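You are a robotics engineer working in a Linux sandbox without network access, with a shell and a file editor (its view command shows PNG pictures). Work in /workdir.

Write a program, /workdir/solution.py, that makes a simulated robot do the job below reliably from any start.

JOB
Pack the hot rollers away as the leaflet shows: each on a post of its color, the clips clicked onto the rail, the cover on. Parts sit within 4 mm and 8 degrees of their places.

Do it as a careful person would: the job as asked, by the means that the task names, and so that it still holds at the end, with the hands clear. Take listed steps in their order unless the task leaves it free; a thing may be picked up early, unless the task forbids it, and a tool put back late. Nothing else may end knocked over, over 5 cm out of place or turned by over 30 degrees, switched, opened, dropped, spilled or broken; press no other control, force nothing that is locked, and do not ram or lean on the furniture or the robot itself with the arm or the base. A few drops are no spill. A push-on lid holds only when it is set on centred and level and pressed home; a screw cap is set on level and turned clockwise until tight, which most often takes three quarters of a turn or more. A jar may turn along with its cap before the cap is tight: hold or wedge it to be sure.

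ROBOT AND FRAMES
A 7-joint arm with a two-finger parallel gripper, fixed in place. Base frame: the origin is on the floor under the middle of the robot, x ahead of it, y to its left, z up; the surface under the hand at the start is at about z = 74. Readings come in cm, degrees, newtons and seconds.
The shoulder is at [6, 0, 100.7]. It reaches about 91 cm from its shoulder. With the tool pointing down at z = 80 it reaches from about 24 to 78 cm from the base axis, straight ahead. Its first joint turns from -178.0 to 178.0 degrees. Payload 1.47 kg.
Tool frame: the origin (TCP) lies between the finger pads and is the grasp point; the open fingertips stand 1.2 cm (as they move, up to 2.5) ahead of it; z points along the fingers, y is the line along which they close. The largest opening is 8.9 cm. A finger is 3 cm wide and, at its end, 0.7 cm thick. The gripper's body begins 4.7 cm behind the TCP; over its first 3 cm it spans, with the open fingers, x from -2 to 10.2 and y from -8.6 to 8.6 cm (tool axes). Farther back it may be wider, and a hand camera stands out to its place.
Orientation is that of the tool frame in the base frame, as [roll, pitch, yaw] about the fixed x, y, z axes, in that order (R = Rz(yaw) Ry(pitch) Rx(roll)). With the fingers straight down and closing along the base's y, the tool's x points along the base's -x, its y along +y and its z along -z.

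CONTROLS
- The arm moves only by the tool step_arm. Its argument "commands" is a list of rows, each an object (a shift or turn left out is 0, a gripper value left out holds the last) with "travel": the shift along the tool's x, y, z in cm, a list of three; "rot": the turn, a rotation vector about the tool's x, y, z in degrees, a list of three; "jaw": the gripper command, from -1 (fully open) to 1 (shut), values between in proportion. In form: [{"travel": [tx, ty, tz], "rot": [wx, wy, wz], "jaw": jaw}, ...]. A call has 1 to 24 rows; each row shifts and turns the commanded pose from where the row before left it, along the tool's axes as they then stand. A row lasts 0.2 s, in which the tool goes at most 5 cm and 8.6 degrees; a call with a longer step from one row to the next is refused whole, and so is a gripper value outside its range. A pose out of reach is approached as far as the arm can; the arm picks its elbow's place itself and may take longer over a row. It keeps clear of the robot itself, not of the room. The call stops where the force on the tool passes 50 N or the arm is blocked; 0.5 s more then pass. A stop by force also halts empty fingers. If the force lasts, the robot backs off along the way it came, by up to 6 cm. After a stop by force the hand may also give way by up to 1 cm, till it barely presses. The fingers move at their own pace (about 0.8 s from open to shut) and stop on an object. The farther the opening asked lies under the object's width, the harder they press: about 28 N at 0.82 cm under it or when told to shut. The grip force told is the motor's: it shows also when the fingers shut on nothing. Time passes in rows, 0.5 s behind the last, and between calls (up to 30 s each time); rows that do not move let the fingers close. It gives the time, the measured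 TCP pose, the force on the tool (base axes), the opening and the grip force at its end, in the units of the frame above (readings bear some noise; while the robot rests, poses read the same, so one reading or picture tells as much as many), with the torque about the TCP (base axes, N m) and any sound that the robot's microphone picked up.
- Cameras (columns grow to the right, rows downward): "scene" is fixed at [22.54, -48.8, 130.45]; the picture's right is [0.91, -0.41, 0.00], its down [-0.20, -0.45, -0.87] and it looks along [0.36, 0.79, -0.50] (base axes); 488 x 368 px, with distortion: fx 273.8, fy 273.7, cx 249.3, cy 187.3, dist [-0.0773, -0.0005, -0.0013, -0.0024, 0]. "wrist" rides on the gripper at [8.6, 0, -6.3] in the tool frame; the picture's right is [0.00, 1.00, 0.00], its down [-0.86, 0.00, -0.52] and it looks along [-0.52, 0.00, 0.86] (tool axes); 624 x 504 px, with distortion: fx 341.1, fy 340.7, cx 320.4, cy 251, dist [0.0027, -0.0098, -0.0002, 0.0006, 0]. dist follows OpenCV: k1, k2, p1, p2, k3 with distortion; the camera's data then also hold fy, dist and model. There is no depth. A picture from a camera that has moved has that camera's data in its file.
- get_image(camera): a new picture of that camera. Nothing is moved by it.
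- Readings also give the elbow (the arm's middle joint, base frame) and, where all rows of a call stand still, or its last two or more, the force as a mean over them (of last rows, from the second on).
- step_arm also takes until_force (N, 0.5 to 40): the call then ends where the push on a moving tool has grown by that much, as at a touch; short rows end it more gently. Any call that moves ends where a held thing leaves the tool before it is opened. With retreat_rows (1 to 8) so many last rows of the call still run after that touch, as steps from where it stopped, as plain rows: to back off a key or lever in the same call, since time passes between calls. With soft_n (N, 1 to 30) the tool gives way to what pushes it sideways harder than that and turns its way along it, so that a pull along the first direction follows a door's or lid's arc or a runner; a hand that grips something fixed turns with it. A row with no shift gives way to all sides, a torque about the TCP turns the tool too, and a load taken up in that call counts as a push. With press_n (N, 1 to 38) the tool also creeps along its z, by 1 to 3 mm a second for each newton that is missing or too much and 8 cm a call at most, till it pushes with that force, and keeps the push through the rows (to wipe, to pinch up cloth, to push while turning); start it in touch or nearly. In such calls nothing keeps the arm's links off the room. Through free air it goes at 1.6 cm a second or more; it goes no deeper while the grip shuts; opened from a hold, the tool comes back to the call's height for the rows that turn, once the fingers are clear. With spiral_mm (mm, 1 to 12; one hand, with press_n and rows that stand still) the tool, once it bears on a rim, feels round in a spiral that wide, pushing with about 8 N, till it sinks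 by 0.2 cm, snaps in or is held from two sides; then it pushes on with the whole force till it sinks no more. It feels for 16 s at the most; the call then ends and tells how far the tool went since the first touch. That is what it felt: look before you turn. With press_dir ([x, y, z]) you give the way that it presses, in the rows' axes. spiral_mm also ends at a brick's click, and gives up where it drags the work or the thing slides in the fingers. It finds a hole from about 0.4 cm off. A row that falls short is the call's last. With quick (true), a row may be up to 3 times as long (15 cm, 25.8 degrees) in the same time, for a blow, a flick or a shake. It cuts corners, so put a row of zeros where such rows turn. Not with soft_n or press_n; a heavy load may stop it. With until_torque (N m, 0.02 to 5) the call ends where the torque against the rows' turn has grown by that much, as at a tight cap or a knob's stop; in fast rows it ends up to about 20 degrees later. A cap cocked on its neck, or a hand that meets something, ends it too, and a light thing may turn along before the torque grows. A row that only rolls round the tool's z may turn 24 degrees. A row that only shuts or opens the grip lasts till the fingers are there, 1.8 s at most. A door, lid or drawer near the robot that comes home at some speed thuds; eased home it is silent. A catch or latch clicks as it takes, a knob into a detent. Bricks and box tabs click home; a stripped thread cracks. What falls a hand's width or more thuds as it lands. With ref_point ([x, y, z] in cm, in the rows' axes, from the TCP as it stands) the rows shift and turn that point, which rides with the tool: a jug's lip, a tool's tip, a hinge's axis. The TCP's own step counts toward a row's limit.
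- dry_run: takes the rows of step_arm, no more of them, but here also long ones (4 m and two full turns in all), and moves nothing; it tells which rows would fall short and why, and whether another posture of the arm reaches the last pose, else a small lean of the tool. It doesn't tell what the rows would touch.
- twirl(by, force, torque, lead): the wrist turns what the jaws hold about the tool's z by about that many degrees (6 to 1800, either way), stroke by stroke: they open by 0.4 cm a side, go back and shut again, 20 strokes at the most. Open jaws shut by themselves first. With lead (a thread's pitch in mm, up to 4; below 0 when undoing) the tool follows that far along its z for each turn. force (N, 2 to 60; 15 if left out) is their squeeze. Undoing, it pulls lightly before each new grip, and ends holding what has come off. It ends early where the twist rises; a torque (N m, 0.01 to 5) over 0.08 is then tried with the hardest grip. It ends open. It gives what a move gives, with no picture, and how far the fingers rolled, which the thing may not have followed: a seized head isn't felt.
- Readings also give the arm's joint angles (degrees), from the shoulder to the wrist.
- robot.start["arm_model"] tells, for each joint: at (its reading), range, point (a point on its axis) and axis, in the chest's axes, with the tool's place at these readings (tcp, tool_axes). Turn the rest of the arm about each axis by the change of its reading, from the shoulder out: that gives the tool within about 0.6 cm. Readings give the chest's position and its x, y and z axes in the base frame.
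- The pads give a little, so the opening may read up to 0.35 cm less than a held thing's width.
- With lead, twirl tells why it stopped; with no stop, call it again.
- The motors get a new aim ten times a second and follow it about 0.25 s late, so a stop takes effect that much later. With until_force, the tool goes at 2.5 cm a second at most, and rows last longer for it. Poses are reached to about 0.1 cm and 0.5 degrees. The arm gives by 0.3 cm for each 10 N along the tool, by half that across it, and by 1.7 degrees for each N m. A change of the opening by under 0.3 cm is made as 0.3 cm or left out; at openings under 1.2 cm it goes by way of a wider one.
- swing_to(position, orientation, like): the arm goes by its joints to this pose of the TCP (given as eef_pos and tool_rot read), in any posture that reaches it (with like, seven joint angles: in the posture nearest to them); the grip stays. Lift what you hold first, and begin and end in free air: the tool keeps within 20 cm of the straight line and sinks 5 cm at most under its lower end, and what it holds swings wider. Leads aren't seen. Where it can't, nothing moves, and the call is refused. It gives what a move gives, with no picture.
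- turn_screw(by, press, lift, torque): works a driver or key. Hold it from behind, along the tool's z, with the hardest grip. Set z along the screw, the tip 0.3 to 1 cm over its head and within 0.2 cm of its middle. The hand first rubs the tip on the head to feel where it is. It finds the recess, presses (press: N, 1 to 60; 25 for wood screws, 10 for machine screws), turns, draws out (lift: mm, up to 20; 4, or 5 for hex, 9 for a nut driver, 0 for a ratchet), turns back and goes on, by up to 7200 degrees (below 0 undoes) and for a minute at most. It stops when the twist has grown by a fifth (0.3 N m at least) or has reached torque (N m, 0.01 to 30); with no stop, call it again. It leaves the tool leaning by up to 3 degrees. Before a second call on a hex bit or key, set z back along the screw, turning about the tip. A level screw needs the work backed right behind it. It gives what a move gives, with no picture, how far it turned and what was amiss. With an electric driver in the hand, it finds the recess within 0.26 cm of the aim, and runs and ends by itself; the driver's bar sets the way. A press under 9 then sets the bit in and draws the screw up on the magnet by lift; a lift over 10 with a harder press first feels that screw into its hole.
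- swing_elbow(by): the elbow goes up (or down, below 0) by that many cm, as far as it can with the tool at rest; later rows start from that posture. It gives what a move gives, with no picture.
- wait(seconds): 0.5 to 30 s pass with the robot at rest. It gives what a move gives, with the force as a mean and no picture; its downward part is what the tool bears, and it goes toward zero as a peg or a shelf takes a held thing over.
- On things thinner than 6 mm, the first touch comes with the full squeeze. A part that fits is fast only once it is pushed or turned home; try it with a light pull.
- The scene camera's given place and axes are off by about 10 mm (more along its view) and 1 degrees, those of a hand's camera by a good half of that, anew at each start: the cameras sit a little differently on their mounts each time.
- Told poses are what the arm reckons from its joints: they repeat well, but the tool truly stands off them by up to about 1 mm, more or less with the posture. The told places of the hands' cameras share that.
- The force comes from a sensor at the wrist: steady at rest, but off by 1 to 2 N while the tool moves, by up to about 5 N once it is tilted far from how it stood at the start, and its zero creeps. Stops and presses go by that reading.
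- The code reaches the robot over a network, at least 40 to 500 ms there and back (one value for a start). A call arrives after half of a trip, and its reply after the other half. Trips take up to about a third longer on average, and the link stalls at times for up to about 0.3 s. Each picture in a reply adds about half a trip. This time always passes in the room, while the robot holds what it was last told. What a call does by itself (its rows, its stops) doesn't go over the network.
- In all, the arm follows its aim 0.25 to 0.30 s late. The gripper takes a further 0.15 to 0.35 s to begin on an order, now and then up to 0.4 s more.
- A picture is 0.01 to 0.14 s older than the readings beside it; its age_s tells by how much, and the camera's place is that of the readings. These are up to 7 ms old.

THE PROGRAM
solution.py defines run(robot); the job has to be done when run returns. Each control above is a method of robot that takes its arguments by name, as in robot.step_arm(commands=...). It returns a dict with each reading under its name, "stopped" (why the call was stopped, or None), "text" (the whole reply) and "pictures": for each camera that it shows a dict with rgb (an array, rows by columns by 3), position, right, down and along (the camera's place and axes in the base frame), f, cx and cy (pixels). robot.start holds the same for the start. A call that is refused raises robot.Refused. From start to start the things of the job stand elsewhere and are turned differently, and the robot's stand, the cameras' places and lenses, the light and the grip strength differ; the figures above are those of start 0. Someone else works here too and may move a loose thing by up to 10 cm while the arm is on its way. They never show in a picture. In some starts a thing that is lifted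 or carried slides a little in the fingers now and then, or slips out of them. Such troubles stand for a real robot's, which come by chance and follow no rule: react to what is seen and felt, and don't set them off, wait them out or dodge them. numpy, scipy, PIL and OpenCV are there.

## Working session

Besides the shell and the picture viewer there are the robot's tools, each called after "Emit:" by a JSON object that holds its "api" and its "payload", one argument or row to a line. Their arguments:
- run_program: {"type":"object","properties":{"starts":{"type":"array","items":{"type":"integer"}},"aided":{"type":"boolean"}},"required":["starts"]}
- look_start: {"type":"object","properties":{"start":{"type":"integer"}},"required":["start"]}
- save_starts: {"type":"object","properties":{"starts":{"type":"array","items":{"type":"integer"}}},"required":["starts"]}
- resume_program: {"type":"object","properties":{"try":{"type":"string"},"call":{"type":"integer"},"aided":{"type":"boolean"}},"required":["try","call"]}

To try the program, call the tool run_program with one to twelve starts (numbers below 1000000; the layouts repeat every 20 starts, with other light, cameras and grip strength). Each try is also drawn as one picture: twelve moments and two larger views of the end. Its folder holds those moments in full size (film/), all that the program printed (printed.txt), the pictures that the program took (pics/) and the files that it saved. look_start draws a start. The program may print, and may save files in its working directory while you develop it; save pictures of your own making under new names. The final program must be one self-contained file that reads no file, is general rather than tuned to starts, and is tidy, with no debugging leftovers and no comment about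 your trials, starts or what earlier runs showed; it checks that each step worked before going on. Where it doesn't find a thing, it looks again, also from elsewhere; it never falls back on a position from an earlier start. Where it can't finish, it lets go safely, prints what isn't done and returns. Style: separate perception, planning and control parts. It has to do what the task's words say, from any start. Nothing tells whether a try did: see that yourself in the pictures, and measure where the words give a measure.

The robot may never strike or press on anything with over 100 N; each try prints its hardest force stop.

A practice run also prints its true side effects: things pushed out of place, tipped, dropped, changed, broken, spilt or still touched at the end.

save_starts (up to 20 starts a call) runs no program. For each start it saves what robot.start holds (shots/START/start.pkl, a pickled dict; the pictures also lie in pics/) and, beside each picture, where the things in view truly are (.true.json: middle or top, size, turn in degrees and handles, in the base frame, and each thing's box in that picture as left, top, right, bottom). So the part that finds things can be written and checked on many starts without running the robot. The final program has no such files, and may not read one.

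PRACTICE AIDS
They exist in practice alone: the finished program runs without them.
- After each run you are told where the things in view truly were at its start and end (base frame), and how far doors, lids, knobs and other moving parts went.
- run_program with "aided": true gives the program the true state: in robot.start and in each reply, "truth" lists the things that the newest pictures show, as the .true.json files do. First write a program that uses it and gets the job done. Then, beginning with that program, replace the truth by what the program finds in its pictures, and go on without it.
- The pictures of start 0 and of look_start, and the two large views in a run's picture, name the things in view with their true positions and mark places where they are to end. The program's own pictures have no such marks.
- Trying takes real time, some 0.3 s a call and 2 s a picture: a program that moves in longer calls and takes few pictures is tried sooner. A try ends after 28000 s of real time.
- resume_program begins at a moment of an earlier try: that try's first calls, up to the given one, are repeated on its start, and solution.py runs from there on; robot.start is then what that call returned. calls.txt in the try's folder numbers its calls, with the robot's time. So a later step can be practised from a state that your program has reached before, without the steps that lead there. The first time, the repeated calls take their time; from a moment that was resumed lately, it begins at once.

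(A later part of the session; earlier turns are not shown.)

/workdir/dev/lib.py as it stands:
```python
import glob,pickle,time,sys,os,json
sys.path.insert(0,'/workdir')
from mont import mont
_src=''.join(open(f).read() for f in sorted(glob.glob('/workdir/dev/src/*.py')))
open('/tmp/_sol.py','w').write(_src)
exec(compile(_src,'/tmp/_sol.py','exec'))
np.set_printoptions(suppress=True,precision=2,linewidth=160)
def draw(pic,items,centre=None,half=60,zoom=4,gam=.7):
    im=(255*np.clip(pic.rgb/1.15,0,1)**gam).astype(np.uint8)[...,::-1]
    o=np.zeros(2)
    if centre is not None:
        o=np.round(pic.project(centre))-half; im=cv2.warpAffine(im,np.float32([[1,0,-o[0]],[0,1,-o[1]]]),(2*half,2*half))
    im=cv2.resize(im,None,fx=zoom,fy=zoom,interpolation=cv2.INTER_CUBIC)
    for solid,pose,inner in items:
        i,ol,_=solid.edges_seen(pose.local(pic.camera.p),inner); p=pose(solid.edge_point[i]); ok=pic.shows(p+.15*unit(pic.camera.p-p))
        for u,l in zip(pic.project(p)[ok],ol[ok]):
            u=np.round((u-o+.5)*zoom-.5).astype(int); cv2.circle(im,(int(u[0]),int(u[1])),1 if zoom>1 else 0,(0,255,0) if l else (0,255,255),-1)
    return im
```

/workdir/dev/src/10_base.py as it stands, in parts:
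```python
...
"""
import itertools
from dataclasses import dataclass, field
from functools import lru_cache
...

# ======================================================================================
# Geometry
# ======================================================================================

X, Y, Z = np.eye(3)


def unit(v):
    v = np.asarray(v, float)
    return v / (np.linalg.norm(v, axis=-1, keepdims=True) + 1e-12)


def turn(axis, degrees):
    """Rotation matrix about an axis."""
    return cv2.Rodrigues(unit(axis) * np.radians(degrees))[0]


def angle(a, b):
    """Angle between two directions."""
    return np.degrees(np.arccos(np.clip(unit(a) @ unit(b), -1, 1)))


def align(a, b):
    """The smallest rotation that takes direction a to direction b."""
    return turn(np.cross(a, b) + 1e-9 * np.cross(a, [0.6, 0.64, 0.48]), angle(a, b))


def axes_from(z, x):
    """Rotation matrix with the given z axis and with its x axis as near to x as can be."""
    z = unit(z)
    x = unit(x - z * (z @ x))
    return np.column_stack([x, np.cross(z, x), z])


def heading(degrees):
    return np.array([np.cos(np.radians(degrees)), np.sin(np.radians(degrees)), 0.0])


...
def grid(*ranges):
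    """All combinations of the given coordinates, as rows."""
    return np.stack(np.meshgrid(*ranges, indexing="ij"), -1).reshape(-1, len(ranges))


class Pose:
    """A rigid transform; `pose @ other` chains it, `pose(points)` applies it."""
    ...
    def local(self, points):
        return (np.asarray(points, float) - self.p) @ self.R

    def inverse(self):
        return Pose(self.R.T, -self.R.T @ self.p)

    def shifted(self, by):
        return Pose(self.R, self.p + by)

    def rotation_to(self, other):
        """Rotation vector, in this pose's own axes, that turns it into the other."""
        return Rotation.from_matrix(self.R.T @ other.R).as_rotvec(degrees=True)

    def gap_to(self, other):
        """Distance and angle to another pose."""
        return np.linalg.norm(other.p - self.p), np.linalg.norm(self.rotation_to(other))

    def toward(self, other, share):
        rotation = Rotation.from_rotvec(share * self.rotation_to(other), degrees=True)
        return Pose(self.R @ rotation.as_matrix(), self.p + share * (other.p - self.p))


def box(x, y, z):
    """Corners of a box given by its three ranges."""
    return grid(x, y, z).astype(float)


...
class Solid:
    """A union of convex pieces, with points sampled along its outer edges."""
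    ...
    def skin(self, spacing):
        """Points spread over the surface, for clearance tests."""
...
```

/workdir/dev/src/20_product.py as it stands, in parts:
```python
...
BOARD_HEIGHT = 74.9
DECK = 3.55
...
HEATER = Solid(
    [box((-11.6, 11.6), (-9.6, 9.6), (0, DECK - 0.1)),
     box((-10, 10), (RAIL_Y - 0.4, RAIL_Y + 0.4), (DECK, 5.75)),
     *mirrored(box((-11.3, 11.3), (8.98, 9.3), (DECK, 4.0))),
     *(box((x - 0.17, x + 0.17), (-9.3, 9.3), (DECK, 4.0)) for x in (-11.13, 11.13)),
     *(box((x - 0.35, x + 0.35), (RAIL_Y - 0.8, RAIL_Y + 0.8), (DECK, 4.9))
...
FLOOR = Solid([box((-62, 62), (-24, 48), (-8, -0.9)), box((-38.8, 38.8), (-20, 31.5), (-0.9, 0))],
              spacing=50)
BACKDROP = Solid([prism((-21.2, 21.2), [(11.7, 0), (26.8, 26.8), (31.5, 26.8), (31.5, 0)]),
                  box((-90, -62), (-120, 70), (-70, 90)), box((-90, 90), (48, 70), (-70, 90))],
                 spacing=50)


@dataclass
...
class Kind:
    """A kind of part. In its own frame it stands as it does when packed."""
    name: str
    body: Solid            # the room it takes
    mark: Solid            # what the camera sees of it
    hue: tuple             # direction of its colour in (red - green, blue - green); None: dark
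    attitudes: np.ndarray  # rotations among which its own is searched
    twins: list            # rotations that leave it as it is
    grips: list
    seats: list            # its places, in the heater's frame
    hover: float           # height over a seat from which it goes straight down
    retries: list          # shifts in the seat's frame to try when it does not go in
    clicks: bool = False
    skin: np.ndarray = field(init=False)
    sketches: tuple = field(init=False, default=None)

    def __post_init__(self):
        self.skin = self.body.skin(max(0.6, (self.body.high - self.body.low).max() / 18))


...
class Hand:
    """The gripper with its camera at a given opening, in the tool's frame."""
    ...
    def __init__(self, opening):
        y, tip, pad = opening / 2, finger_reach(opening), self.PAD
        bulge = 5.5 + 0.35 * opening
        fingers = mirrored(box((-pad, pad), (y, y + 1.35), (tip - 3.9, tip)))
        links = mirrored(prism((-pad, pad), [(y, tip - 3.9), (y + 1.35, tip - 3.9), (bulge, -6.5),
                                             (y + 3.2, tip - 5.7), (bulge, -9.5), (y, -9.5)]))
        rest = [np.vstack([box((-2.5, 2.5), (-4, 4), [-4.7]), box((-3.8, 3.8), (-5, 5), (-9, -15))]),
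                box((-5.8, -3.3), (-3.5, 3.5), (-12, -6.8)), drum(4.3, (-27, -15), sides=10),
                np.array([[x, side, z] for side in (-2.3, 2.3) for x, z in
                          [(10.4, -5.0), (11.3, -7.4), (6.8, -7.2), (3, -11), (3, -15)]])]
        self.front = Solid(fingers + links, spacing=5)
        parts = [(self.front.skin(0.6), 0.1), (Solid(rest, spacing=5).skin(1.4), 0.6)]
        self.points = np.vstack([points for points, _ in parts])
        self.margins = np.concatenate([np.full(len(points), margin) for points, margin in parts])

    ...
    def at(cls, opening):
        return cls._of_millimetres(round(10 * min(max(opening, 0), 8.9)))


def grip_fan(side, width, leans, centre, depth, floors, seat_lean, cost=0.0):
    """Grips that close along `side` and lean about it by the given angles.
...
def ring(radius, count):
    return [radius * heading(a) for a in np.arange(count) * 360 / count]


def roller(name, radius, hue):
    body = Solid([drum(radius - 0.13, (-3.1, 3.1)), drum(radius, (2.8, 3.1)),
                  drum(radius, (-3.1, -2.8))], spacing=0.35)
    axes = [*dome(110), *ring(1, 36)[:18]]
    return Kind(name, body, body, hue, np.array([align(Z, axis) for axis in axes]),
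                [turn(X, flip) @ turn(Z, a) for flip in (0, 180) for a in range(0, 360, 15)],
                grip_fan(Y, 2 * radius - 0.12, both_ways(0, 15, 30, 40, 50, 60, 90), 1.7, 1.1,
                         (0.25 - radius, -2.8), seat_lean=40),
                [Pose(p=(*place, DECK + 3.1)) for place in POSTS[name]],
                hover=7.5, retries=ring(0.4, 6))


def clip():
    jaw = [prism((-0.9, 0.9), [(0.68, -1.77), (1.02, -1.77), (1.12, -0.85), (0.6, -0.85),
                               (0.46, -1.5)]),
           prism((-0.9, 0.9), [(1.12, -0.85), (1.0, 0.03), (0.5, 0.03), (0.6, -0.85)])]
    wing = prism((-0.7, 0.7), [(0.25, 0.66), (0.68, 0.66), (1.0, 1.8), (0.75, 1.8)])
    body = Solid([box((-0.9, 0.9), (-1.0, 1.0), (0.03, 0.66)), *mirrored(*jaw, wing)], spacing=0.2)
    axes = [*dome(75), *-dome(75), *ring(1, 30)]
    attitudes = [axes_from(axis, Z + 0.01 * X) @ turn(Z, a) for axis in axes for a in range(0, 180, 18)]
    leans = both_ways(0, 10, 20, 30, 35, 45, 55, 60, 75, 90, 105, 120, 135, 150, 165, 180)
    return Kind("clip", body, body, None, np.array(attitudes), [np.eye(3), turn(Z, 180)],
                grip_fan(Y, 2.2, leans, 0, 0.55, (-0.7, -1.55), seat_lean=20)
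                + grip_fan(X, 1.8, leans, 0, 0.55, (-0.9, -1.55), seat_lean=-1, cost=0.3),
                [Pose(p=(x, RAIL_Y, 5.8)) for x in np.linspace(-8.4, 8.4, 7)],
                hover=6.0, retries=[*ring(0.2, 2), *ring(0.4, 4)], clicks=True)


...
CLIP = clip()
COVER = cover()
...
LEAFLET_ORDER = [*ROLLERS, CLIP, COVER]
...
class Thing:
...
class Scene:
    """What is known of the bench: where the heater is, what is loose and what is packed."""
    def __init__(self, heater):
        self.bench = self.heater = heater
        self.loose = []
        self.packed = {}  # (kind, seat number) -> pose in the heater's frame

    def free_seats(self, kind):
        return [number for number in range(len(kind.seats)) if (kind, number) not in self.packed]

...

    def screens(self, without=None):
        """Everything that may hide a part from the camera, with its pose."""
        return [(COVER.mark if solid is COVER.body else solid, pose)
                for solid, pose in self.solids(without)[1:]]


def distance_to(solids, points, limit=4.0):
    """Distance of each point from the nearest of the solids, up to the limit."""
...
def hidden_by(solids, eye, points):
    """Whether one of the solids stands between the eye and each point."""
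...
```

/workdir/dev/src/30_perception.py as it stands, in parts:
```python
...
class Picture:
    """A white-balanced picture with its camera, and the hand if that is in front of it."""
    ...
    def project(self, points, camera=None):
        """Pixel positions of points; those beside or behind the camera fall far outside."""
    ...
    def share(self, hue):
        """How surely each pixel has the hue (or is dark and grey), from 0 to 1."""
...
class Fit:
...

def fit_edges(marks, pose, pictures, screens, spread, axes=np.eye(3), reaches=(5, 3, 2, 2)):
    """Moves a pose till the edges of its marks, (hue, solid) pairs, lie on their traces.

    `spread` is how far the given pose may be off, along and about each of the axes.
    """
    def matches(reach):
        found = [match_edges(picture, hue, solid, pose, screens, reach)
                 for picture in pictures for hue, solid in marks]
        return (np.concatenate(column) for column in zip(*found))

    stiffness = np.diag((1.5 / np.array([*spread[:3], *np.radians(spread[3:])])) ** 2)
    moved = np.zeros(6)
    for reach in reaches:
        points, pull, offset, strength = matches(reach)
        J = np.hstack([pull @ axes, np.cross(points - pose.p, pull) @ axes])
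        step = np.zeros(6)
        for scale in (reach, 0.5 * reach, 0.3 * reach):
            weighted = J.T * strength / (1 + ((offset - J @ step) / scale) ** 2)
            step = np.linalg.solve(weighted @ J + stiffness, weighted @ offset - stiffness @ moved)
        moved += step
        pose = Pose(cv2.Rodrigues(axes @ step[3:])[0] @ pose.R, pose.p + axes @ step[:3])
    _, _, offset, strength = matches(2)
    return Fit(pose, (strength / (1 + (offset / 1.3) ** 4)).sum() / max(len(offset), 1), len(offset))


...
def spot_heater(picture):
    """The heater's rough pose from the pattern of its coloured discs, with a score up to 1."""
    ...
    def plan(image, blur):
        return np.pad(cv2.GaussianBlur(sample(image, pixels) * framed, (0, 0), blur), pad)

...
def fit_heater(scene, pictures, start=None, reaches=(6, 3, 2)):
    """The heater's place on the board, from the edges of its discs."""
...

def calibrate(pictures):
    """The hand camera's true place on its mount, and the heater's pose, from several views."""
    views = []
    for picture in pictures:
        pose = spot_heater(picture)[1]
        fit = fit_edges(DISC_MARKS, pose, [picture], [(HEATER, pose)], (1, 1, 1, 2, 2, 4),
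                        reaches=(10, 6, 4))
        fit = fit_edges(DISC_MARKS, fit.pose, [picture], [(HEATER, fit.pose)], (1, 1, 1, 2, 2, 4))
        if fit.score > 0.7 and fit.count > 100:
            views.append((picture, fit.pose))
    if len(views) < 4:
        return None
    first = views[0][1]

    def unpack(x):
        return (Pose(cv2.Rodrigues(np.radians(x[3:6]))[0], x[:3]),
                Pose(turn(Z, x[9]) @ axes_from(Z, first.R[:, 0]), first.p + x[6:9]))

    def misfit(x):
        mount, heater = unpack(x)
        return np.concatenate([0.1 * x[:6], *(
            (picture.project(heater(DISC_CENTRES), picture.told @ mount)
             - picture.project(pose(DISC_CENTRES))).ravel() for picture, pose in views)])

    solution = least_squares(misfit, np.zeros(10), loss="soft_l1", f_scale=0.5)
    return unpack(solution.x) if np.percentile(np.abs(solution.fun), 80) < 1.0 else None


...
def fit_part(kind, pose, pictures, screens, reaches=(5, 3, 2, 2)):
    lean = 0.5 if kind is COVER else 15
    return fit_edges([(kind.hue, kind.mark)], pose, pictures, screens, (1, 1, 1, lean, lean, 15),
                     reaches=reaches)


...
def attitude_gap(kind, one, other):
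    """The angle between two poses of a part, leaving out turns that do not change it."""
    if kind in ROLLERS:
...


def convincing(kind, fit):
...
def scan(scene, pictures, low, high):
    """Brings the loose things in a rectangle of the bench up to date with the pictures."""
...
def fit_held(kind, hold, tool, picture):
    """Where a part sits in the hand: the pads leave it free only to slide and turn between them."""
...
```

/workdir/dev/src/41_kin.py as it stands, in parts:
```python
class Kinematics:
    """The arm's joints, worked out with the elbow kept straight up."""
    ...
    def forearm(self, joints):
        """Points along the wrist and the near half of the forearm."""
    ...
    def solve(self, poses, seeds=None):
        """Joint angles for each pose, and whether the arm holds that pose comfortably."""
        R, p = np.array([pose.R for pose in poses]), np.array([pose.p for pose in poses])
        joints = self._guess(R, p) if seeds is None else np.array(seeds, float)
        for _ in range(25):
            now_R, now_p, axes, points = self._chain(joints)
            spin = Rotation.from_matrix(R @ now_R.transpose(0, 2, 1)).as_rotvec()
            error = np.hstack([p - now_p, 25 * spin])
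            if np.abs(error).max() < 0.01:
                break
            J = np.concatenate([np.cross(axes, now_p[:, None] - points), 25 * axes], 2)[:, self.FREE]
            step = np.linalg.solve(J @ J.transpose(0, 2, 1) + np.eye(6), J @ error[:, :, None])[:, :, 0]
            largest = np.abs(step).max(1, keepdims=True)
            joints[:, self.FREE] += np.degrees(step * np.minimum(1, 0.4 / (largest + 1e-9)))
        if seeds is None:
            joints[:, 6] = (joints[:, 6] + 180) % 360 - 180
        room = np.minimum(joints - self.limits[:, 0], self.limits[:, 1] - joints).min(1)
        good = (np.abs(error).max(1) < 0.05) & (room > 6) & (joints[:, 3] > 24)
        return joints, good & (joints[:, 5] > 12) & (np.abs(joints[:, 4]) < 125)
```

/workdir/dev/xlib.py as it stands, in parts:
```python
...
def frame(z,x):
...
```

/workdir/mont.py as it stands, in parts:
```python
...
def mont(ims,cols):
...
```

```bash
cd /workdir; python - <<'EOF'
s=open('dev/src/20_product.py').read()
s=s.replace("""    twins: list            # rotations that leave it as it is
""","""    twins: list            # rotations that leave it as it is
    rests: tuple           # rotations in which it stands, and those in which it lies
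""")
s=s.replace("""for a in range(0, 360, 15)],
""","""for a in range(0, 360, 15)],
                ([np.eye(3), turn(X, 180)], [turn(Y, 90), turn(Y, -90)]),
""")
s=s.replace("""np.array(attitudes), [np.eye(3), turn(Z, 180)],
""","""np.array(attitudes), [np.eye(3), turn(Z, 180)],
                ([np.eye(3)], [turn(axis, a) for axis in (X, Y) for a in (90, -90)]),
""")
s=s.replace("""                [np.eye(3), turn(Z, 180)],
                grip_fan(Y, 1.5""","""                [np.eye(3), turn(Z, 180)], ([np.eye(3)], []),
                grip_fan(Y, 1.5""")
s=s.replace("""        parts = [(self.front.skin(0.6), 0.1), (Solid(rest, spacing=5).skin(1.4), 0.6)]
""","""        parts = [(Solid(pieces, spacing=5).skin(spacing), margin) for pieces, spacing, margin in
                 ((fingers, 0.6, 0.1), (links, 1.0, 0.1), (rest, 1.6, 0.6))]
""")
s=s.replace("""        self.packed = {}  # (kind, seat number) -> pose in the heater's frame
""","""        self.packed = {}  # (kind, seat number) -> pose in the heater's frame
        self.surveyed = False
""")
s=s.replace("""    def screens(self""","""    def airspace(self):
        \"\"\"The obstacles, and the layer over the table in which unseen things may stand.\"\"\"
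        return [*self.solids(), (LOW_LAYER if self.surveyed else HIGH_LAYER, self.bench)]

    def screens(self""")
s=s.replace("""                 spacing=50)


@dataclass
class Grip""","""                 spacing=50)
LOW_LAYER, HIGH_LAYER = (Solid([box((-62, 62), (-24, 48), (-8, top))], spacing=50) for top in (6.2, 10.5))


@dataclass
class Grip""")
open('dev/src/20_product.py','w').write(s)
s=open('dev/src/41_kin.py').read()
s='''

# ======================================================================================
# Planning
# ======================================================================================

'''+s.replace("(joints[:, 3] > 24)","(joints[:, 3] > 20)").replace("(joints[:, 5] > 12)","(joints[:, 5] > 8)")
open('dev/src/41_kin.py','w').write(s)
EOF
cat > dev/src/42_plan.py <<'EOF'


@dataclass
class Stop:
    """A tool pose with the joint angles that reach it."""
    pose: Pose
    joints: np.ndarray


@dataclass
class Load:
    """A part in the hand; `hold` is its pose in the tool's frame."""
    kind: Kind
    grip: Grip
    hold: Pose


@dataclass
class Pick:
    grip: Grip
    offset: Pose  # the tool's pose in the part's frame
    hover: Stop
    opening: float
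    cost: float


@dataclass
class Place:
    pose: Pose    # where the part goes
    seat: int     # number of the seat, or None for a spot on the board
    hover: Stop
    cost: float


SEAT, STAND, LAY = range(3)
LIFT = 7.5          # height of the hand's straight way down to a loose part, and up again
RELEASE_PLAY = 0.6  # how much wider than a part the fingers open to let it go
STEEPEST = 61       # the tool's greatest tilt


def tilt_of(pose):
    return np.degrees(np.arccos(np.clip(-pose.R[2, 2], -1, 1)))


def effort(joints, start):
    """A cost for the way from one set of joint angles to others."""
    return np.abs(joints - start) @ [1, 1, 0.3, 1, 0.7, 0.7, 0.3] / 100


class Planner:
    """Chooses views, grips, places and the ways between them so that nothing is touched."""

    def __init__(self, kinematics, scene):
        self.kinematics, self.scene = kinematics, scene

    # ---- clearance ----

    @staticmethod
    def slack(poses, opening, solids, load=None, thin=1):
        """Room to spare round the hand and its load at each pose, up to about 2 cm."""
        hand = Hand.at(opening)
        points, margins = hand.points[::thin], hand.margins[::thin]
        if load:
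            points = np.vstack([points, load.hold(load.kind.skin)])
            margins = np.concatenate([margins, np.full(len(load.kind.skin), 0.1)])
        distance = distance_to(solids, np.vstack([pose(points) for pose in poses]), 2.6)
        return (distance.reshape(len(poses), -1) - margins).min(1)

    def arm_clear(self, joints):
        points = self.kinematics.forearm(joints).reshape(-1, 3)
        return distance_to(self.scene.solids()[:3], points, 9).min() > 8

    def column_clear(self, pose, height, opening, solids, load=None):
        """Whether the hand can come straight down to a pose."""
        above = [pose.shifted(share * height * Z) for share in (0.15, 0.35, 0.65, 1)]
        return all(self.slack(poses, opening, solids, load).min() > 0 for poses in ([pose], above))

    def columns_in_reach(self, poses, height):
        """For each pose that can be reached straight from above: its number and the stop there."""
        numbers = [i for i, pose in enumerate(poses) if tilt_of(pose) < STEEPEST]
        if not numbers:
            return []
        low, good = self.kinematics.solve([poses[i].shifted(-0.5 * Z) for i in numbers])
        hovers = [poses[i].shifted(height * Z) for i in numbers]
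        high, still_good = self.kinematics.solve(hovers, low)
        good &= still_good & (np.abs(high - low).max(1) < 50)
        return [(numbers[i], Stop(hovers[i], high[i])) for i in np.flatnonzero(good)]

    def strain(self, stop):
        """A cost for postures near the end of the arm's reach or with the wrist straight."""
        return (max(0, 40 - stop.joints[3]) + max(0, 25 - stop.joints[5])) / 25

    # ---- ways ----

    def route(self, start, end, opening, load):
        """Stops between which the arm can swing freely, ending at `end`; None if there are none."""
        solids = self.scene.airspace()
        at_ends = self.slack([start.pose, end.pose], opening, solids, load, thin=2)

        def leg_clear(a, b):
            count = int(np.abs(b.joints - a.joints) @ [1, 1, 1, 0.8, 0.4, 0.4, 0.25] / 2) + 3
            joints = np.linspace(a.joints, b.joints, count)
            poses = self.kinematics.poses(joints)
            needed = np.full(count, 1.2)
            for stop, slack in zip((start, end), at_ends):
                away = np.array([np.linalg.norm(pose.p - stop.pose.p) for pose in poses])
                needed = np.minimum(needed, slack - 0.15 + 0.2 * away)
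            return self.arm_clear(joints) and (self.slack(poses, opening, solids, load, thin=2) > needed).all()

        def raised(stop, height):
            if height == 0:
                return stop
            inward = unit((self.kinematics.shoulder - stop.pose.p) * [1, 1, 0])
            for pull in (0, 0.4, 1.0):
                pose = stop.pose.shifted(height * (Z + pull * inward))
                joints, good = self.kinematics.solve([pose], [stop.joints * [1, 1, 0, 1, 1, 1, 1]])
                if good[0] and leg_clear(stop, Stop(pose, joints[0])):
                    return Stop(pose, joints[0])

        heights = (0, 4, 10, 20)
        up, down = (lru_cache(None)(lambda height, stop=stop: raised(stop, height)) for stop in (start, end))
        for first, last in sorted(itertools.product(heights, heights), key=sum):
            a, b = up(first), down(last)
            if a and b and leg_clear(a, b):
                return [stop for stop, used in ((a, first), (b, last)) if used] + [end]

    def hops(self, start, end):
        """A swing cut into parts so short that the arm takes each of them directly."""
        count = int(np.max(np.abs(end.joints - start.joints) / [55, 40, 60, 50, 50, 45, 175])) + 1
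        joints = np.linspace(start.joints, end.joints, count + 1)[1:-1]
        return [*map(Stop, self.kinematics.poses(joints) if count > 1 else [], joints), end]

    def lookout(self, bearing, joints):
        """A drawn-in pose, high over the table, from which the camera looks out along a bearing."""
        position = self.kinematics.shoulder * [1, 1, 0] + 29 * heading(bearing) + (BOARD_HEIGHT + 36) * Z
        poses = [Pose(axes_from(-Z, heading(bearing + side)), position) for side in (165, -165)]
        stops = map(Stop, poses, self.kinematics.solve(poses)[0])
        return min(stops, key=lambda stop: effort(stop.joints, joints))

    def views(self, target, distance, camera, earlier, joints, opening, load=None, facing=None):
        """Stops from which the camera sees the target, best first, unlike the earlier views."""
        sides = [Z] + [np.cos(np.radians(tilt)) * Z + np.sin(np.radians(tilt)) * heading(a)
                       for tilt in (20, 32, 45) for a in range(0, 360, 30)]
        rolls = np.arange(0, 360, 30) if facing is None else facing + np.array([-25, 0, 25])
        probes = target + np.array([0.8 * Z, *ring(1.5, 4)]) + 0.3 * Z
        screens = [(solid, pose) for solid, pose in self.scene.screens()
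                   if np.linalg.norm(pose.p - target) > 0.5 or solid is HEATER]
        poses, costs = [], []
        for side in sides:
            eye = target + distance * side
            cost = (4 * hidden_by(screens, eye, probes).mean() + abs(angle(side, Z) - 27) / 40
                    + sum(max(0, 42 - angle(side, picture.camera.p - target)) for picture in earlier) / 12)
            for roll in rolls:
                pose = Pose(axes_from(-side, heading(roll)) @ turn(X, -8), eye) @ camera.inverse()
                if tilt_of(pose) < 52:
                    poses.append(pose)
                    costs.append(cost + tilt_of(pose) / 100)
        solved, good = self.kinematics.solve(poses)
        costs = np.array(costs) + 0.6 * effort(solved, joints)
        for i in sorted(np.flatnonzero(good), key=costs.__getitem__):
            if self.slack([poses[i]], opening, self.scene.airspace(), load, thin=2)[0] > 1.5 \
                    and self.arm_clear(solved[i]):
                yield Stop(poses[i], solved[i])

    # ---- taking and placing ----

    def transfer(self, thing, joints, aims=(SEAT, STAND, LAY)):
        """The best way to take a thing so that it can then be brought to the earliest of the aims."""
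        kind = thing.kind
        offsets = [(grip, Pose(twin) @ grip.pose) for grip in kind.grips for twin in kind.twins]
        poses = [thing.pose @ offset for _, offset in offsets]
        options = {}
        for i, hover in self.columns_in_reach(poses, LIFT):
            grip, offset = offsets[i]
            cost = grip.cost + tilt_of(poses[i]) / 60 + self.strain(hover) + 0.3 * effort(hover.joints, joints)
            options.setdefault(id(grip), []).append(Pick(grip, offset, hover, 0, cost))
        options = sorted((sorted(picks, key=lambda pick: pick.cost) for picks in options.values()),
                         key=lambda picks: picks[0].cost)
        clear_pick = lru_cache(None)(lambda number: self._first_clear(thing, options[number]))
        for aim in aims:
            best, least = None, np.inf
            for number, picks in enumerate(options):
                grip = picks[0].grip
                if picks[0].cost + 0.3 > least:
                    break
                load = Load(kind, grip, grip.pose.inverse())
                if not self._attitudes(load, aim) or not (pick := clear_pick(number)):
                    continue
                place = self.place(load, aim, pick.hover.joints, thing)
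                if place and pick.cost + place.cost < least:
                    best, least = pick, pick.cost + place.cost
                    if aim != SEAT:
                        break
            if best:
                return best, aim

    def _first_clear(self, thing, picks):
        others = self.scene.solids(without=thing)
        for play, penalty in ((2.0, 0), (1.4, 0.2), (0.7, 0.7)):
            for pick in picks:
                pose, opening = thing.pose @ pick.offset, min(pick.grip.width + play, 8.9)
                if self.slack([pose], pick.grip.width, others[:1])[0] > 0 \
                        and self.column_clear(pose, LIFT, opening, [*others, (thing.kind.body, thing.pose)]) \
                        and self.arm_clear(pick.hover.joints):
                    return Pick(pick.grip, pick.offset, pick.hover, opening, pick.cost + penalty)

    @staticmethod
    def _attitudes(load, aim):
        """The rotations of a held part that serve an aim and leave the tool pointing down."""
        kind = load.kind
        if aim == SEAT:
            attitudes = kind.twins if load.grip.seats else []
        else:
            attitudes = list(kind.rests[aim == LAY])
        if aim == STAND and kind is not COVER:
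            # Let go while it leans a little, a part settles on its foot.
            ways = [(rest, rest @ load.hold.R[2]) for rest in attitudes]
            attitudes += [turn(np.cross(way, -Z), 9) @ rest for rest, way in ways if angle(way, -Z) > 25]
        return [R for R in attitudes if angle(R @ load.hold.R[2], -Z) < STEEPEST]

    def free_spots(self, kind, without):
        """Roomy places on the board within easy reach, with a cost for each."""
        size = np.abs(kind.body.corners[:, :2]).max()
        inset = 3 + size / 2
        spots = self.scene.bench(grid(np.arange(inset - 38.8, 38.8 - inset, 2), np.arange(inset - 20, 14, 2), [0]))
        room = distance_to(self.scene.solids(without)[1:], spots + Z, size + 9) - size
        reach = np.linalg.norm((spots - self.kinematics.shoulder)[:, :2], axis=1)
        costs = ((9 - room) / 5 + (np.abs(reach - 49) / 17) ** 2
                 + np.linalg.norm(spots - self.scene.heater.p, axis=1) / 60)
        chosen = []
        for i in sorted(np.flatnonzero(room > 1), key=costs.__getitem__):
            if len(chosen) < 6 and all(np.linalg.norm(spots[i] - spot) > 6 for spot, _ in chosen):
                chosen.append((spots[i], costs[i]))
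        return chosen

    def place(self, load, aim, joints, without=None):
        """The best place for a load: a free seat, or a spot to stand or lay it on."""
        kind, scene = load.kind, self.scene
        attitudes = self._attitudes(load, aim)
        if aim == SEAT:
            goals = [(scene.heater @ kind.seats[seat] @ Pose(R), seat, 0.02 * seat)
                     for seat in scene.free_seats(kind) for R in attitudes]
        else:
            goals = [(Pose(turn(Z, yaw) @ R, spot - (kind.body.corners @ R[2]).min() * Z), None,
                      cost + 3 * (1 - np.abs(R[2]).max()) ** 0.5)
                     for spot, cost in self.free_spots(kind, without)
                     for R in attitudes for yaw in range(0, 360, 20)]
        height = kind.hover if aim == SEAT else LIFT
        tools = [pose @ load.hold.inverse() for pose, _, _ in goals]
        places = [Place(goals[i][0], goals[i][1], hover, goals[i][2] + tilt_of(tools[i]) / 60
                        + self.strain(hover) + 0.3 * effort(hover.joints, joints))
                  for i, hover in self.columns_in_reach(tools, height)]
        solids = scene.solids(without)
        tried = 0
        for place in sorted(places, key=lambda place: place.cost)[:150]:
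            tool = place.pose @ load.hold.inverse()
            if not (self.column_clear(tool, height, load.grip.width + RELEASE_PLAY, solids)
                    and self.arm_clear(place.hover.joints)):
                continue
            if aim != SEAT and distance_to(solids[1:], place.pose(kind.skin)).min() < 1:
                continue
            tried += 1
            if aim != LAY or tried > 8 or self._leads_on(Thing(kind, place.pose), place.hover.joints, without):
                return place

    def _leads_on(self, thing, joints, without):
        """Whether a thing that is laid down so could be stood up from there."""
        scene = copy.copy(self.scene)
        scene.loose = [other for other in scene.loose if other is not without] + [thing]
        return Planner(self.kinematics, scene).transfer(thing, joints, (SEAT, STAND)) is not None
EOF
cat > dev/src/50_control.py <<'EOF'


# ======================================================================================
# Control
# ======================================================================================

class Mishap(Exception):
    """A step did not work; the job may go on after another look."""


class Arm:
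    """Moves the arm and the fingers, and keeps the latest readings."""

    def __init__(self, robot):
        self.robot = robot
        self.sounds = ""
        self._read(robot.start)

    def _read(self, reply):
        rotation = Rotation.from_euler("xyz", reply["tool_rot"], degrees=True)
        self.pose = Pose(rotation.as_matrix(), reply["eef_pos"])
        self.joints = np.array(reply["joint angles"], float)
        self.opening = reply["width"]
        self.sounds += str(reply.get("heard") or "")
        return not reply.get("stopped") and not any("out of reach" in key for key in reply)

    def _call(self, control, **arguments):
        try:
            return self._read(control(**arguments))
        except self.robot.Refused as refusal:
            raise Mishap(f"a move was refused: {refusal}") from refusal

    @property
    def stop(self):
        return Stop(self.pose, self.joints)

    def swing(self, stop):
        angles = Rotation.from_matrix(stop.pose.R).as_euler("xyz", degrees=True)
        if not self._call(self.robot.swing_to, position=stop.pose.p.tolist(),
                          orientation=angles.tolist(), like=stop.joints.tolist()):
            raise Mishap("a swing was cut short")

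    def slide(self, target, step=3.0, force=None):
        """Goes in a straight line, `step` cm a row. False if a touch or anything else ends it."""
        distance, degrees = self.pose.gap_to(target)
        count = int(max(distance / step, degrees / 6)) + 1
        poses = [self.pose.toward(target, i / count) for i in range(count + 1)]
        rows = [{"travel": a.local(b.p).tolist(), "rot": a.rotation_to(b).tolist()}
                for a, b in zip(poses, poses[1:])]
        guard = {"until_force": force} if force else {}
        return all(self._call(self.robot.step_arm, commands=rows[i:i + 24], **guard)
                   for i in range(0, count, 24))

    def rise(self, height):
        return self.slide(self.pose.shifted(height * Z), step=1.5)

    def lower(self, target, force, beyond):
        """Goes down to a pose and up to `beyond` past it, slowly at the end, till it touches.

        Gives the height over the pose at which it came to rest.
        """
        if self.pose.p[2] < target.p[2] + 0.8 or self.slide(target.shifted(0.6 * Z), 0.35, force):
            self.slide(target.shifted(-beyond * Z), 0.1, force)
        return self.pose.p[2] - target.p[2]

    def open_to(self, opening):
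        if abs(opening - self.opening) > 0.15:
            self._call(self.robot.step_arm, commands=[{"jaw": max(-1.0, 1 - 2 * float(opening) / 8.9)}])

    def close(self):
        self._call(self.robot.step_arm, commands=[{"jaw": 1.0}])

    def shoot(self, camera):
        return self.robot.get_image(camera=camera)["pictures"][camera]
EOF
cat > dev/src/60_job.py <<'EOF'


# ======================================================================================
# The job
# ======================================================================================

class Unfinished(Exception):
    """The job cannot be finished."""


SURVEY_TARGETS = [(30, -9), (31, 10), (3, -15), (-33, 0)]
TABLE_LOW, TABLE_HIGH = np.array([-58.0, -26.0]), np.array([62.0, 30.0])


class Job:
    def __init__(self, robot):
        self.start = robot.start
        self.arm = Arm(robot)
        self.planner = Planner(Kinematics(robot.start), None)
        self.told_camera = self.arm.pose.inverse() @ Picture(robot.start["pictures"]["wrist"]).told
        self.mount = Pose()
        self.scene = None
        self.load = None

    def run(self):
        self.find_heater()
        self.survey()
        for _ in range(4):
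            for kind in LEAFLET_ORDER[:-1]:
                self.pack(kind)
            self.check_packed()
            if not any(map(self.scene.free_seats, LEAFLET_ORDER[:-1])):
                return self.pack(COVER)
        raise Unfinished("parts do not stay in their places")

    def missing(self):
        counts = [(kind, len(self.scene.free_seats(kind)) if self.scene else len(kind.seats))
                  for kind in LEAFLET_ORDER]
        return ", ".join(f"{count} x {kind.name}" for kind, count in counts if count)

    # ---- moving and looking ----

    def travel(self, stop):
        route = self.planner.route(self.arm.stop, stop, self.arm.opening, self.load)
        if route is None:
            raise Mishap("no free way")
        self.follow(route)

    def follow(self, route):
        for waypoint in route:
            for hop in self.planner.hops(self.arm.stop, waypoint):
                self.arm.swing(hop)
                self.check_hold()

    def check_hold(self):
        if self.load and self.arm.opening < self.load.grip.width - 0.9:
            name, self.load = self.load.kind.name, None
            raise Mishap(f"the {name} has slipped out")

    def look(self, past_load=False):
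        hand = [(Hand.at(self.arm.opening).front, self.arm.pose)]
        if past_load and self.load:
            hand.append((self.load.kind.mark, self.arm.pose @ self.load.hold))
        return Picture(self.arm.shoot("wrist"), self.mount, hand)

    def look_around(self, target, distance, count, facings=None):
        """Pictures of a point from different sides."""
        if not self.load:
            self.arm.open_to(8.9)
        pictures = []
        for facing in facings or [None] * count:
            stops = itertools.chain.from_iterable(
                self.planner.views(target, distance + more, self.told_camera @ self.mount, pictures,
                                   self.arm.joints, self.arm.opening, self.load, facing)
                for more in (0, 6, 14, 24))
            for stop in itertools.islice(stops, 5):
                if route := self.planner.route(self.arm.stop, stop, self.arm.opening, self.load):
                    self.follow(route)
                    pictures.append(self.look(past_load=True))
                    break
        if not pictures:
            raise Mishap("no place to look from")
        return pictures

    # ---- finding things ----

    def find_heater(self):
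        """Finds the heater, and with its help the true place of the hand's camera."""
        shoulder = self.planner.kinematics.shoulder
        score, guess = max((spot_heater(Picture(shot)) for shot in self.start["pictures"].values()),
                           key=lambda found: found[0])
        aim = (guess if score > 0.7 else self.arm.pose).p - shoulder
        bearing = np.degrees(np.arctan2(aim[1], aim[0]))
        self.arm.rise(max(0.0, BOARD_HEIGHT + 34 - self.arm.pose.p[2]))
        for side in (0, 35, -35, 70, -70, 105, -105):
            self.follow([self.planner.lookout(np.clip(bearing + side, -110, 110), self.arm.joints)])
            picture = self.look()
            score, guess = spot_heater(picture)
            if score < 0.7:
                continue
            guess = fit_heater(Scene(guess), [picture], reaches=(6, 4, 3, 2)).pose
            self.scene = self.planner.scene = Scene(guess)
            facing = np.degrees(np.arctan2(guess.R[1, 0], guess.R[0, 0]))
            pictures = self.look_around(guess((0, 1, DECK)), 27, 5, [facing + a for a in (0, 70, 140, 210, 290)])
            if found := calibrate(pictures):
                self.mount, heater = found
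                self.scene = self.planner.scene = Scene(heater)
                return
            self.follow(self.planner.route(self.arm.stop, self.planner.lookout(bearing, self.arm.joints),
                                           self.arm.opening, None) or [])
        raise Unfinished("the heater was not found")

    def update_heater(self, pictures):
        """Corrects the heater's pose; searches for it anew if it is not where it was."""
        fit = fit_heater(self.scene, pictures)
        if not heater_found(fit):
            guesses = [guess for score, guess in map(spot_heater, pictures) if score > 0.5]
            fits = [fit_heater(self.scene, pictures, Pose(guess.R, (*guess.p[:2], self.scene.heater.p[2])),
                               reaches=(16, 10, 6, 3, 2)) for guess in guesses]
            fit = max([fit, *fits], key=lambda fit: fit.score * (fit.count >= 40))
        if heater_found(fit):
            self.scene.heater = Pose(axes_from(Z, fit.pose.R[:, 0]), (*fit.pose.p[:2], self.scene.bench.p[2]))
        return heater_found(fit)

    def view_heater(self):
        pictures = self.look_around(self.scene.heater((0, -1.5, DECK + 2)), 25, 3)
        if not self.update_heater(pictures):
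            raise Mishap("the heater is not to be seen")
        return pictures

    def survey(self, distance=32, wide=False):
        """Looks over the whole bench and lists the loose things."""
        pictures = self.view_heater()
        for x, y in SURVEY_TARGETS + [(50, 0), (-20, -14)] * wide:
            pictures += self.look_around(self.scene.bench((x, y, 2)), distance, 2 + wide)
        self.scene.loose = []
        scan(self.scene, pictures, TABLE_LOW, TABLE_HIGH)
        self.scene.surveyed = any(thing.kind is COVER for thing in self.scene.loose)

    def inspect(self, thing):
        """Measures a thing and its neighbours from close by. None if it is not there."""
        scene, kind = self.scene, thing.kind
        pictures = self.look_around(thing.pose.p, 22, 3)
        fit = locate(kind, thing.pose, pictures, scene.screens(without=thing))
        if convincing(kind, fit):
            thing.pose = fit.pose
        else:
            scene.loose.remove(thing)
        place = scene.bench.local(thing.pose.p)[:2]
        scan(scene, pictures, np.maximum(place - 13, TABLE_LOW), np.minimum(place + 13, TABLE_HIGH))
        return pictures if thing in scene.loose else None

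    def is_seated(self, kind, seat, pictures):
        """Whether the pictures show a part in its seat."""
        scene = self.scene
        pose = scene.heater @ scene.packed[kind, seat]
        screens = [(solid, other) for solid, other in scene.screens() if np.linalg.norm(other.p - pose.p) > 0.01]
        fit = fit_edges([(kind.hue, kind.mark)], pose, pictures, screens, (0.15, 0.15, 0.15, 2, 2, 2))
        return (convincing(kind, fit) and np.linalg.norm(fit.pose.p - pose.p) < 0.3
                and attitude_gap(kind, fit.pose, pose) < 6)

    def check_packed(self, entries=None):
        """Looks at packed parts from several sides; those that are not seated count as loose again."""
        doubtful, pictures = list(entries or self.scene.packed), []
        for _ in range(2):
            pictures = self.view_heater()
            doubtful = [entry for entry in doubtful if not self.is_seated(*entry, pictures)]
            if not doubtful:
                return True
        for entry in doubtful:
            del self.scene.packed[entry]
        middle = self.scene.bench.local(self.scene.heater.p)[:2]
        scan(self.scene, pictures, middle - 16, middle + 16)
        return False

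    # ---- handling ----

    def pack(self, kind):
        """Fills all seats of a kind."""
        searches = 0
        for _ in range(5 * len(kind.seats) + 10):
            if not self.scene.free_seats(kind):
                return
            try:
                things = [thing for thing in self.scene.loose if thing.kind is kind]
                if things:
                    self.advance(min(things, key=self.hardship))
                elif searches < 3:
                    self.survey(distance=(32, 27, 38)[searches], wide=searches > 0)
                    searches = searches + 1 if all(thing.kind is not kind for thing in self.scene.loose) else 0
                else:
                    raise Unfinished(f"no further {kind.name} was found")
            except Mishap as mishap:
                print(f"{kind.name}: {mishap}; looking again")
                self.let_go()
        if self.scene.free_seats(kind):
            raise Unfinished(f"too many attempts at a {kind.name}")

    def hardship(self, thing):
        """Things that stand upright, in the clear and near the hand are taken first."""
        room = distance_to(self.scene.solids(without=thing)[1:], thing.pose.p[None], 8)[0]
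        return (2 * thing.setbacks + 3 * (thing.pose.R[2, 2] < 0.9) - room / 4
                + np.linalg.norm(thing.pose.p - self.arm.pose.p) / 50)

    def advance(self, thing):
        """Brings a thing to its seat, or at least to where it can be taken better."""
        pictures = self.inspect(thing)
        if pictures is None:
            return
        thing.setbacks += 1
        if plan := self.planner.transfer(thing, self.arm.joints):
            self.pick(thing, plan[0], pictures)
            return self.put(plan[1])
        rivals = [other for other in self.scene.loose if other.kind is thing.kind]
        if min(other.setbacks for other in rivals) > 0:
            self.make_room(thing)

    def make_room(self, thing):
        """Moves the nearest neighbour that can be taken to a free spot."""
        gaps = [(np.linalg.norm(other.pose.p - thing.pose.p), other) for other in self.scene.loose
                if other is not thing]
        for gap, other in sorted(gaps, key=lambda entry: entry[0]):
            if gap < 16 and (pictures := self.inspect(other)) \
                    and (plan := self.planner.transfer(other, self.arm.joints, (STAND, LAY))):
                self.pick(other, plan[0], pictures)
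                return self.put(plan[1])
        raise Mishap("the hand cannot get at it")

    def pick(self, thing, pick, pictures):
        arm, kind = self.arm, thing.kind
        self.travel(pick.hover)
        arm.open_to(pick.opening)
        picture, screens = self.look(), self.scene.screens(without=thing)
        last_look = fit_part(kind, thing.pose, [picture], screens)
        shift = np.linalg.norm(np.diff(picture.project(np.array([thing.pose.p, last_look.pose.p])), axis=0))
        if last_look.count >= 25 and (last_look.score < 0.35 or shift > 5):
            raise Mishap("it is no longer where it was")
        thing.pose = fit_part(kind, thing.pose, [*pictures, picture], screens, reaches=(3, 2)).pose
        grasp = thing.pose @ pick.offset
        if not arm.slide(grasp, step=0.5, force=6):
            raise Mishap("the fingers met something on the way down")
        arm.close()
        if abs(arm.opening - pick.grip.width) > 0.45:
            width = arm.opening
            arm.open_to(pick.opening)
            raise Mishap(f"the fingers closed to {width:.1f} cm")
        self.scene.loose.remove(thing)
        self.load = Load(kind, pick.grip, pick.grip.pose.inverse())
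        arm.slide(grasp.shifted(LIFT * Z), step=1.5)
        self.check_hold()

    def put(self, aim):
        """Brings the load to the aim, or to the next best if that cannot be done."""
        for aim in range(aim, LAY + 1):
            shifts = [np.zeros(3)] * 2 + self.load.kind.retries if aim == SEAT else [np.zeros(3)]
            for shift in shifts:
                place = self.line_up(aim)
                if place is None:
                    break
                if aim != SEAT:
                    return self.set_down(place)
                if self.insert(place, shift):
                    return
        raise Mishap("there is no place to put it")

    def line_up(self, aim):
        """Hovers over the best place, having seen how the load sits and where the heater is."""
        arm, load = self.arm, self.load
        for _ in range(4):
            place = self.planner.place(load, aim, arm.joints)
            if place is None:
                return None
            self.travel(place.hover)
            planned = place.pose @ load.hold.inverse()
            fit = fit_held(load.kind, load.hold, arm.pose, picture := self.look())
            if fit.score > 0.35:
                load.hold = fit.pose
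            if aim == SEAT:
                before = self.scene.heater
                picture.hand.append((load.kind.mark, arm.pose @ load.hold))
                if not self.update_heater([picture]) and load.kind is not COVER:
                    self.view_heater()
                place.pose = self.scene.heater @ before.inverse() @ place.pose
            distance, degrees = planned.gap_to(place.pose @ load.hold.inverse())
            if distance < 0.35 and degrees < 4 and arm.pose.gap_to(place.hover.pose)[0] < 1:
                break
        return place

    def insert(self, place, shift):
        """Lowers the load into a seat and lets go there. False if it does not go in."""
        arm, kind = self.arm, self.load.kind
        target = (place.pose @ self.load.hold.inverse()).shifted(self.scene.heater.R @ shift)
        hover = target.shifted(kind.hover * Z)
        arm.slide(target.shifted((kind.hover - 1) * Z))
        arm.sounds = ""
        height = arm.lower(target, force=6, beyond=0.8)
        self.check_hold()
        if kind.clicks and height < 0.5:
            for force in (12, 24, 36):
                if "snap" not in arm.sounds and "click" not in arm.sounds:
                    height = arm.lower(target, force, beyond=1.7)
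            home = "snap" in arm.sounds or "click" in arm.sounds
        else:
            home = height < 0.28
        if not home:
            arm.slide(hover, step=1.0)
            self.check_hold()
            return False
        self.release()
        arm.slide(hover, step=1.0)
        self.scene.packed[kind, place.seat] = self.scene.heater.inverse() @ place.pose
        if kind is COVER or not self.is_seated(kind, place.seat, [self.look()]):
            self.check_packed([(kind, place.seat)])
        return True

    def set_down(self, place):
        arm, kind = self.arm, self.load.kind
        target = place.pose @ self.load.hold.inverse()
        height = arm.lower(target, force=4, beyond=0.6)
        self.check_hold()
        self.release()
        arm.slide(target.shifted(LIFT * Z), step=1.0)
        upright = align(place.pose.R[:, 2], Z) if place.pose.R[2, 2] > 0.9 else np.eye(3)
        self.scene.loose.append(Thing(kind, Pose(upright @ place.pose.R, place.pose.p + max(height, 0) * Z)))

    def release(self):
        self.load = None
        self.arm.open_to(self.arm.opening + RELEASE_PLAY)

    def let_go(self):
        """After a mishap: puts down what is held and takes the hand up out of the way."""
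        try:
            if self.load:
                self.put(STAND)
        except Mishap:
            if self.load:
                self.arm.slide(self.arm.pose.shifted(-40 * Z), step=0.3, force=4)
                self.release()
        top = self.scene.bench.p[2] + 13 if self.scene else BOARD_HEIGHT + 30
        if self.arm.pose.p[2] < top:
            self.arm.rise(min(top - self.arm.pose.p[2], LIFT + 2))


def run(robot):
    job = Job(robot)
    try:
        job.run()
        print("The rollers and clips are packed and the cover is on.")
    except (Unfinished, Mishap) as reason:
        job.let_go()
        print(f"Stopped: {reason}. Not packed: {job.missing()}.")
EOF
python - <<'EOF'
s=open('/workdir/dev/src/10_base.py').read()
s=s.replace("import itertools\n","import copy\nimport itertools\n")
open('/workdir/dev/src/10_base.py','w').write(s)
s=open('/workdir/dev/src/30_perception.py').read()
s=s.replace('''def calibrate(''','''def heater_found(fit):
    return fit.count >= 40 and fit.score > 0.6


def calibrate(''')
open('/workdir/dev/src/30_perception.py','w').write(s)
EOF
cat > dev/build.sh <<'EOF'
#!/bin/bash
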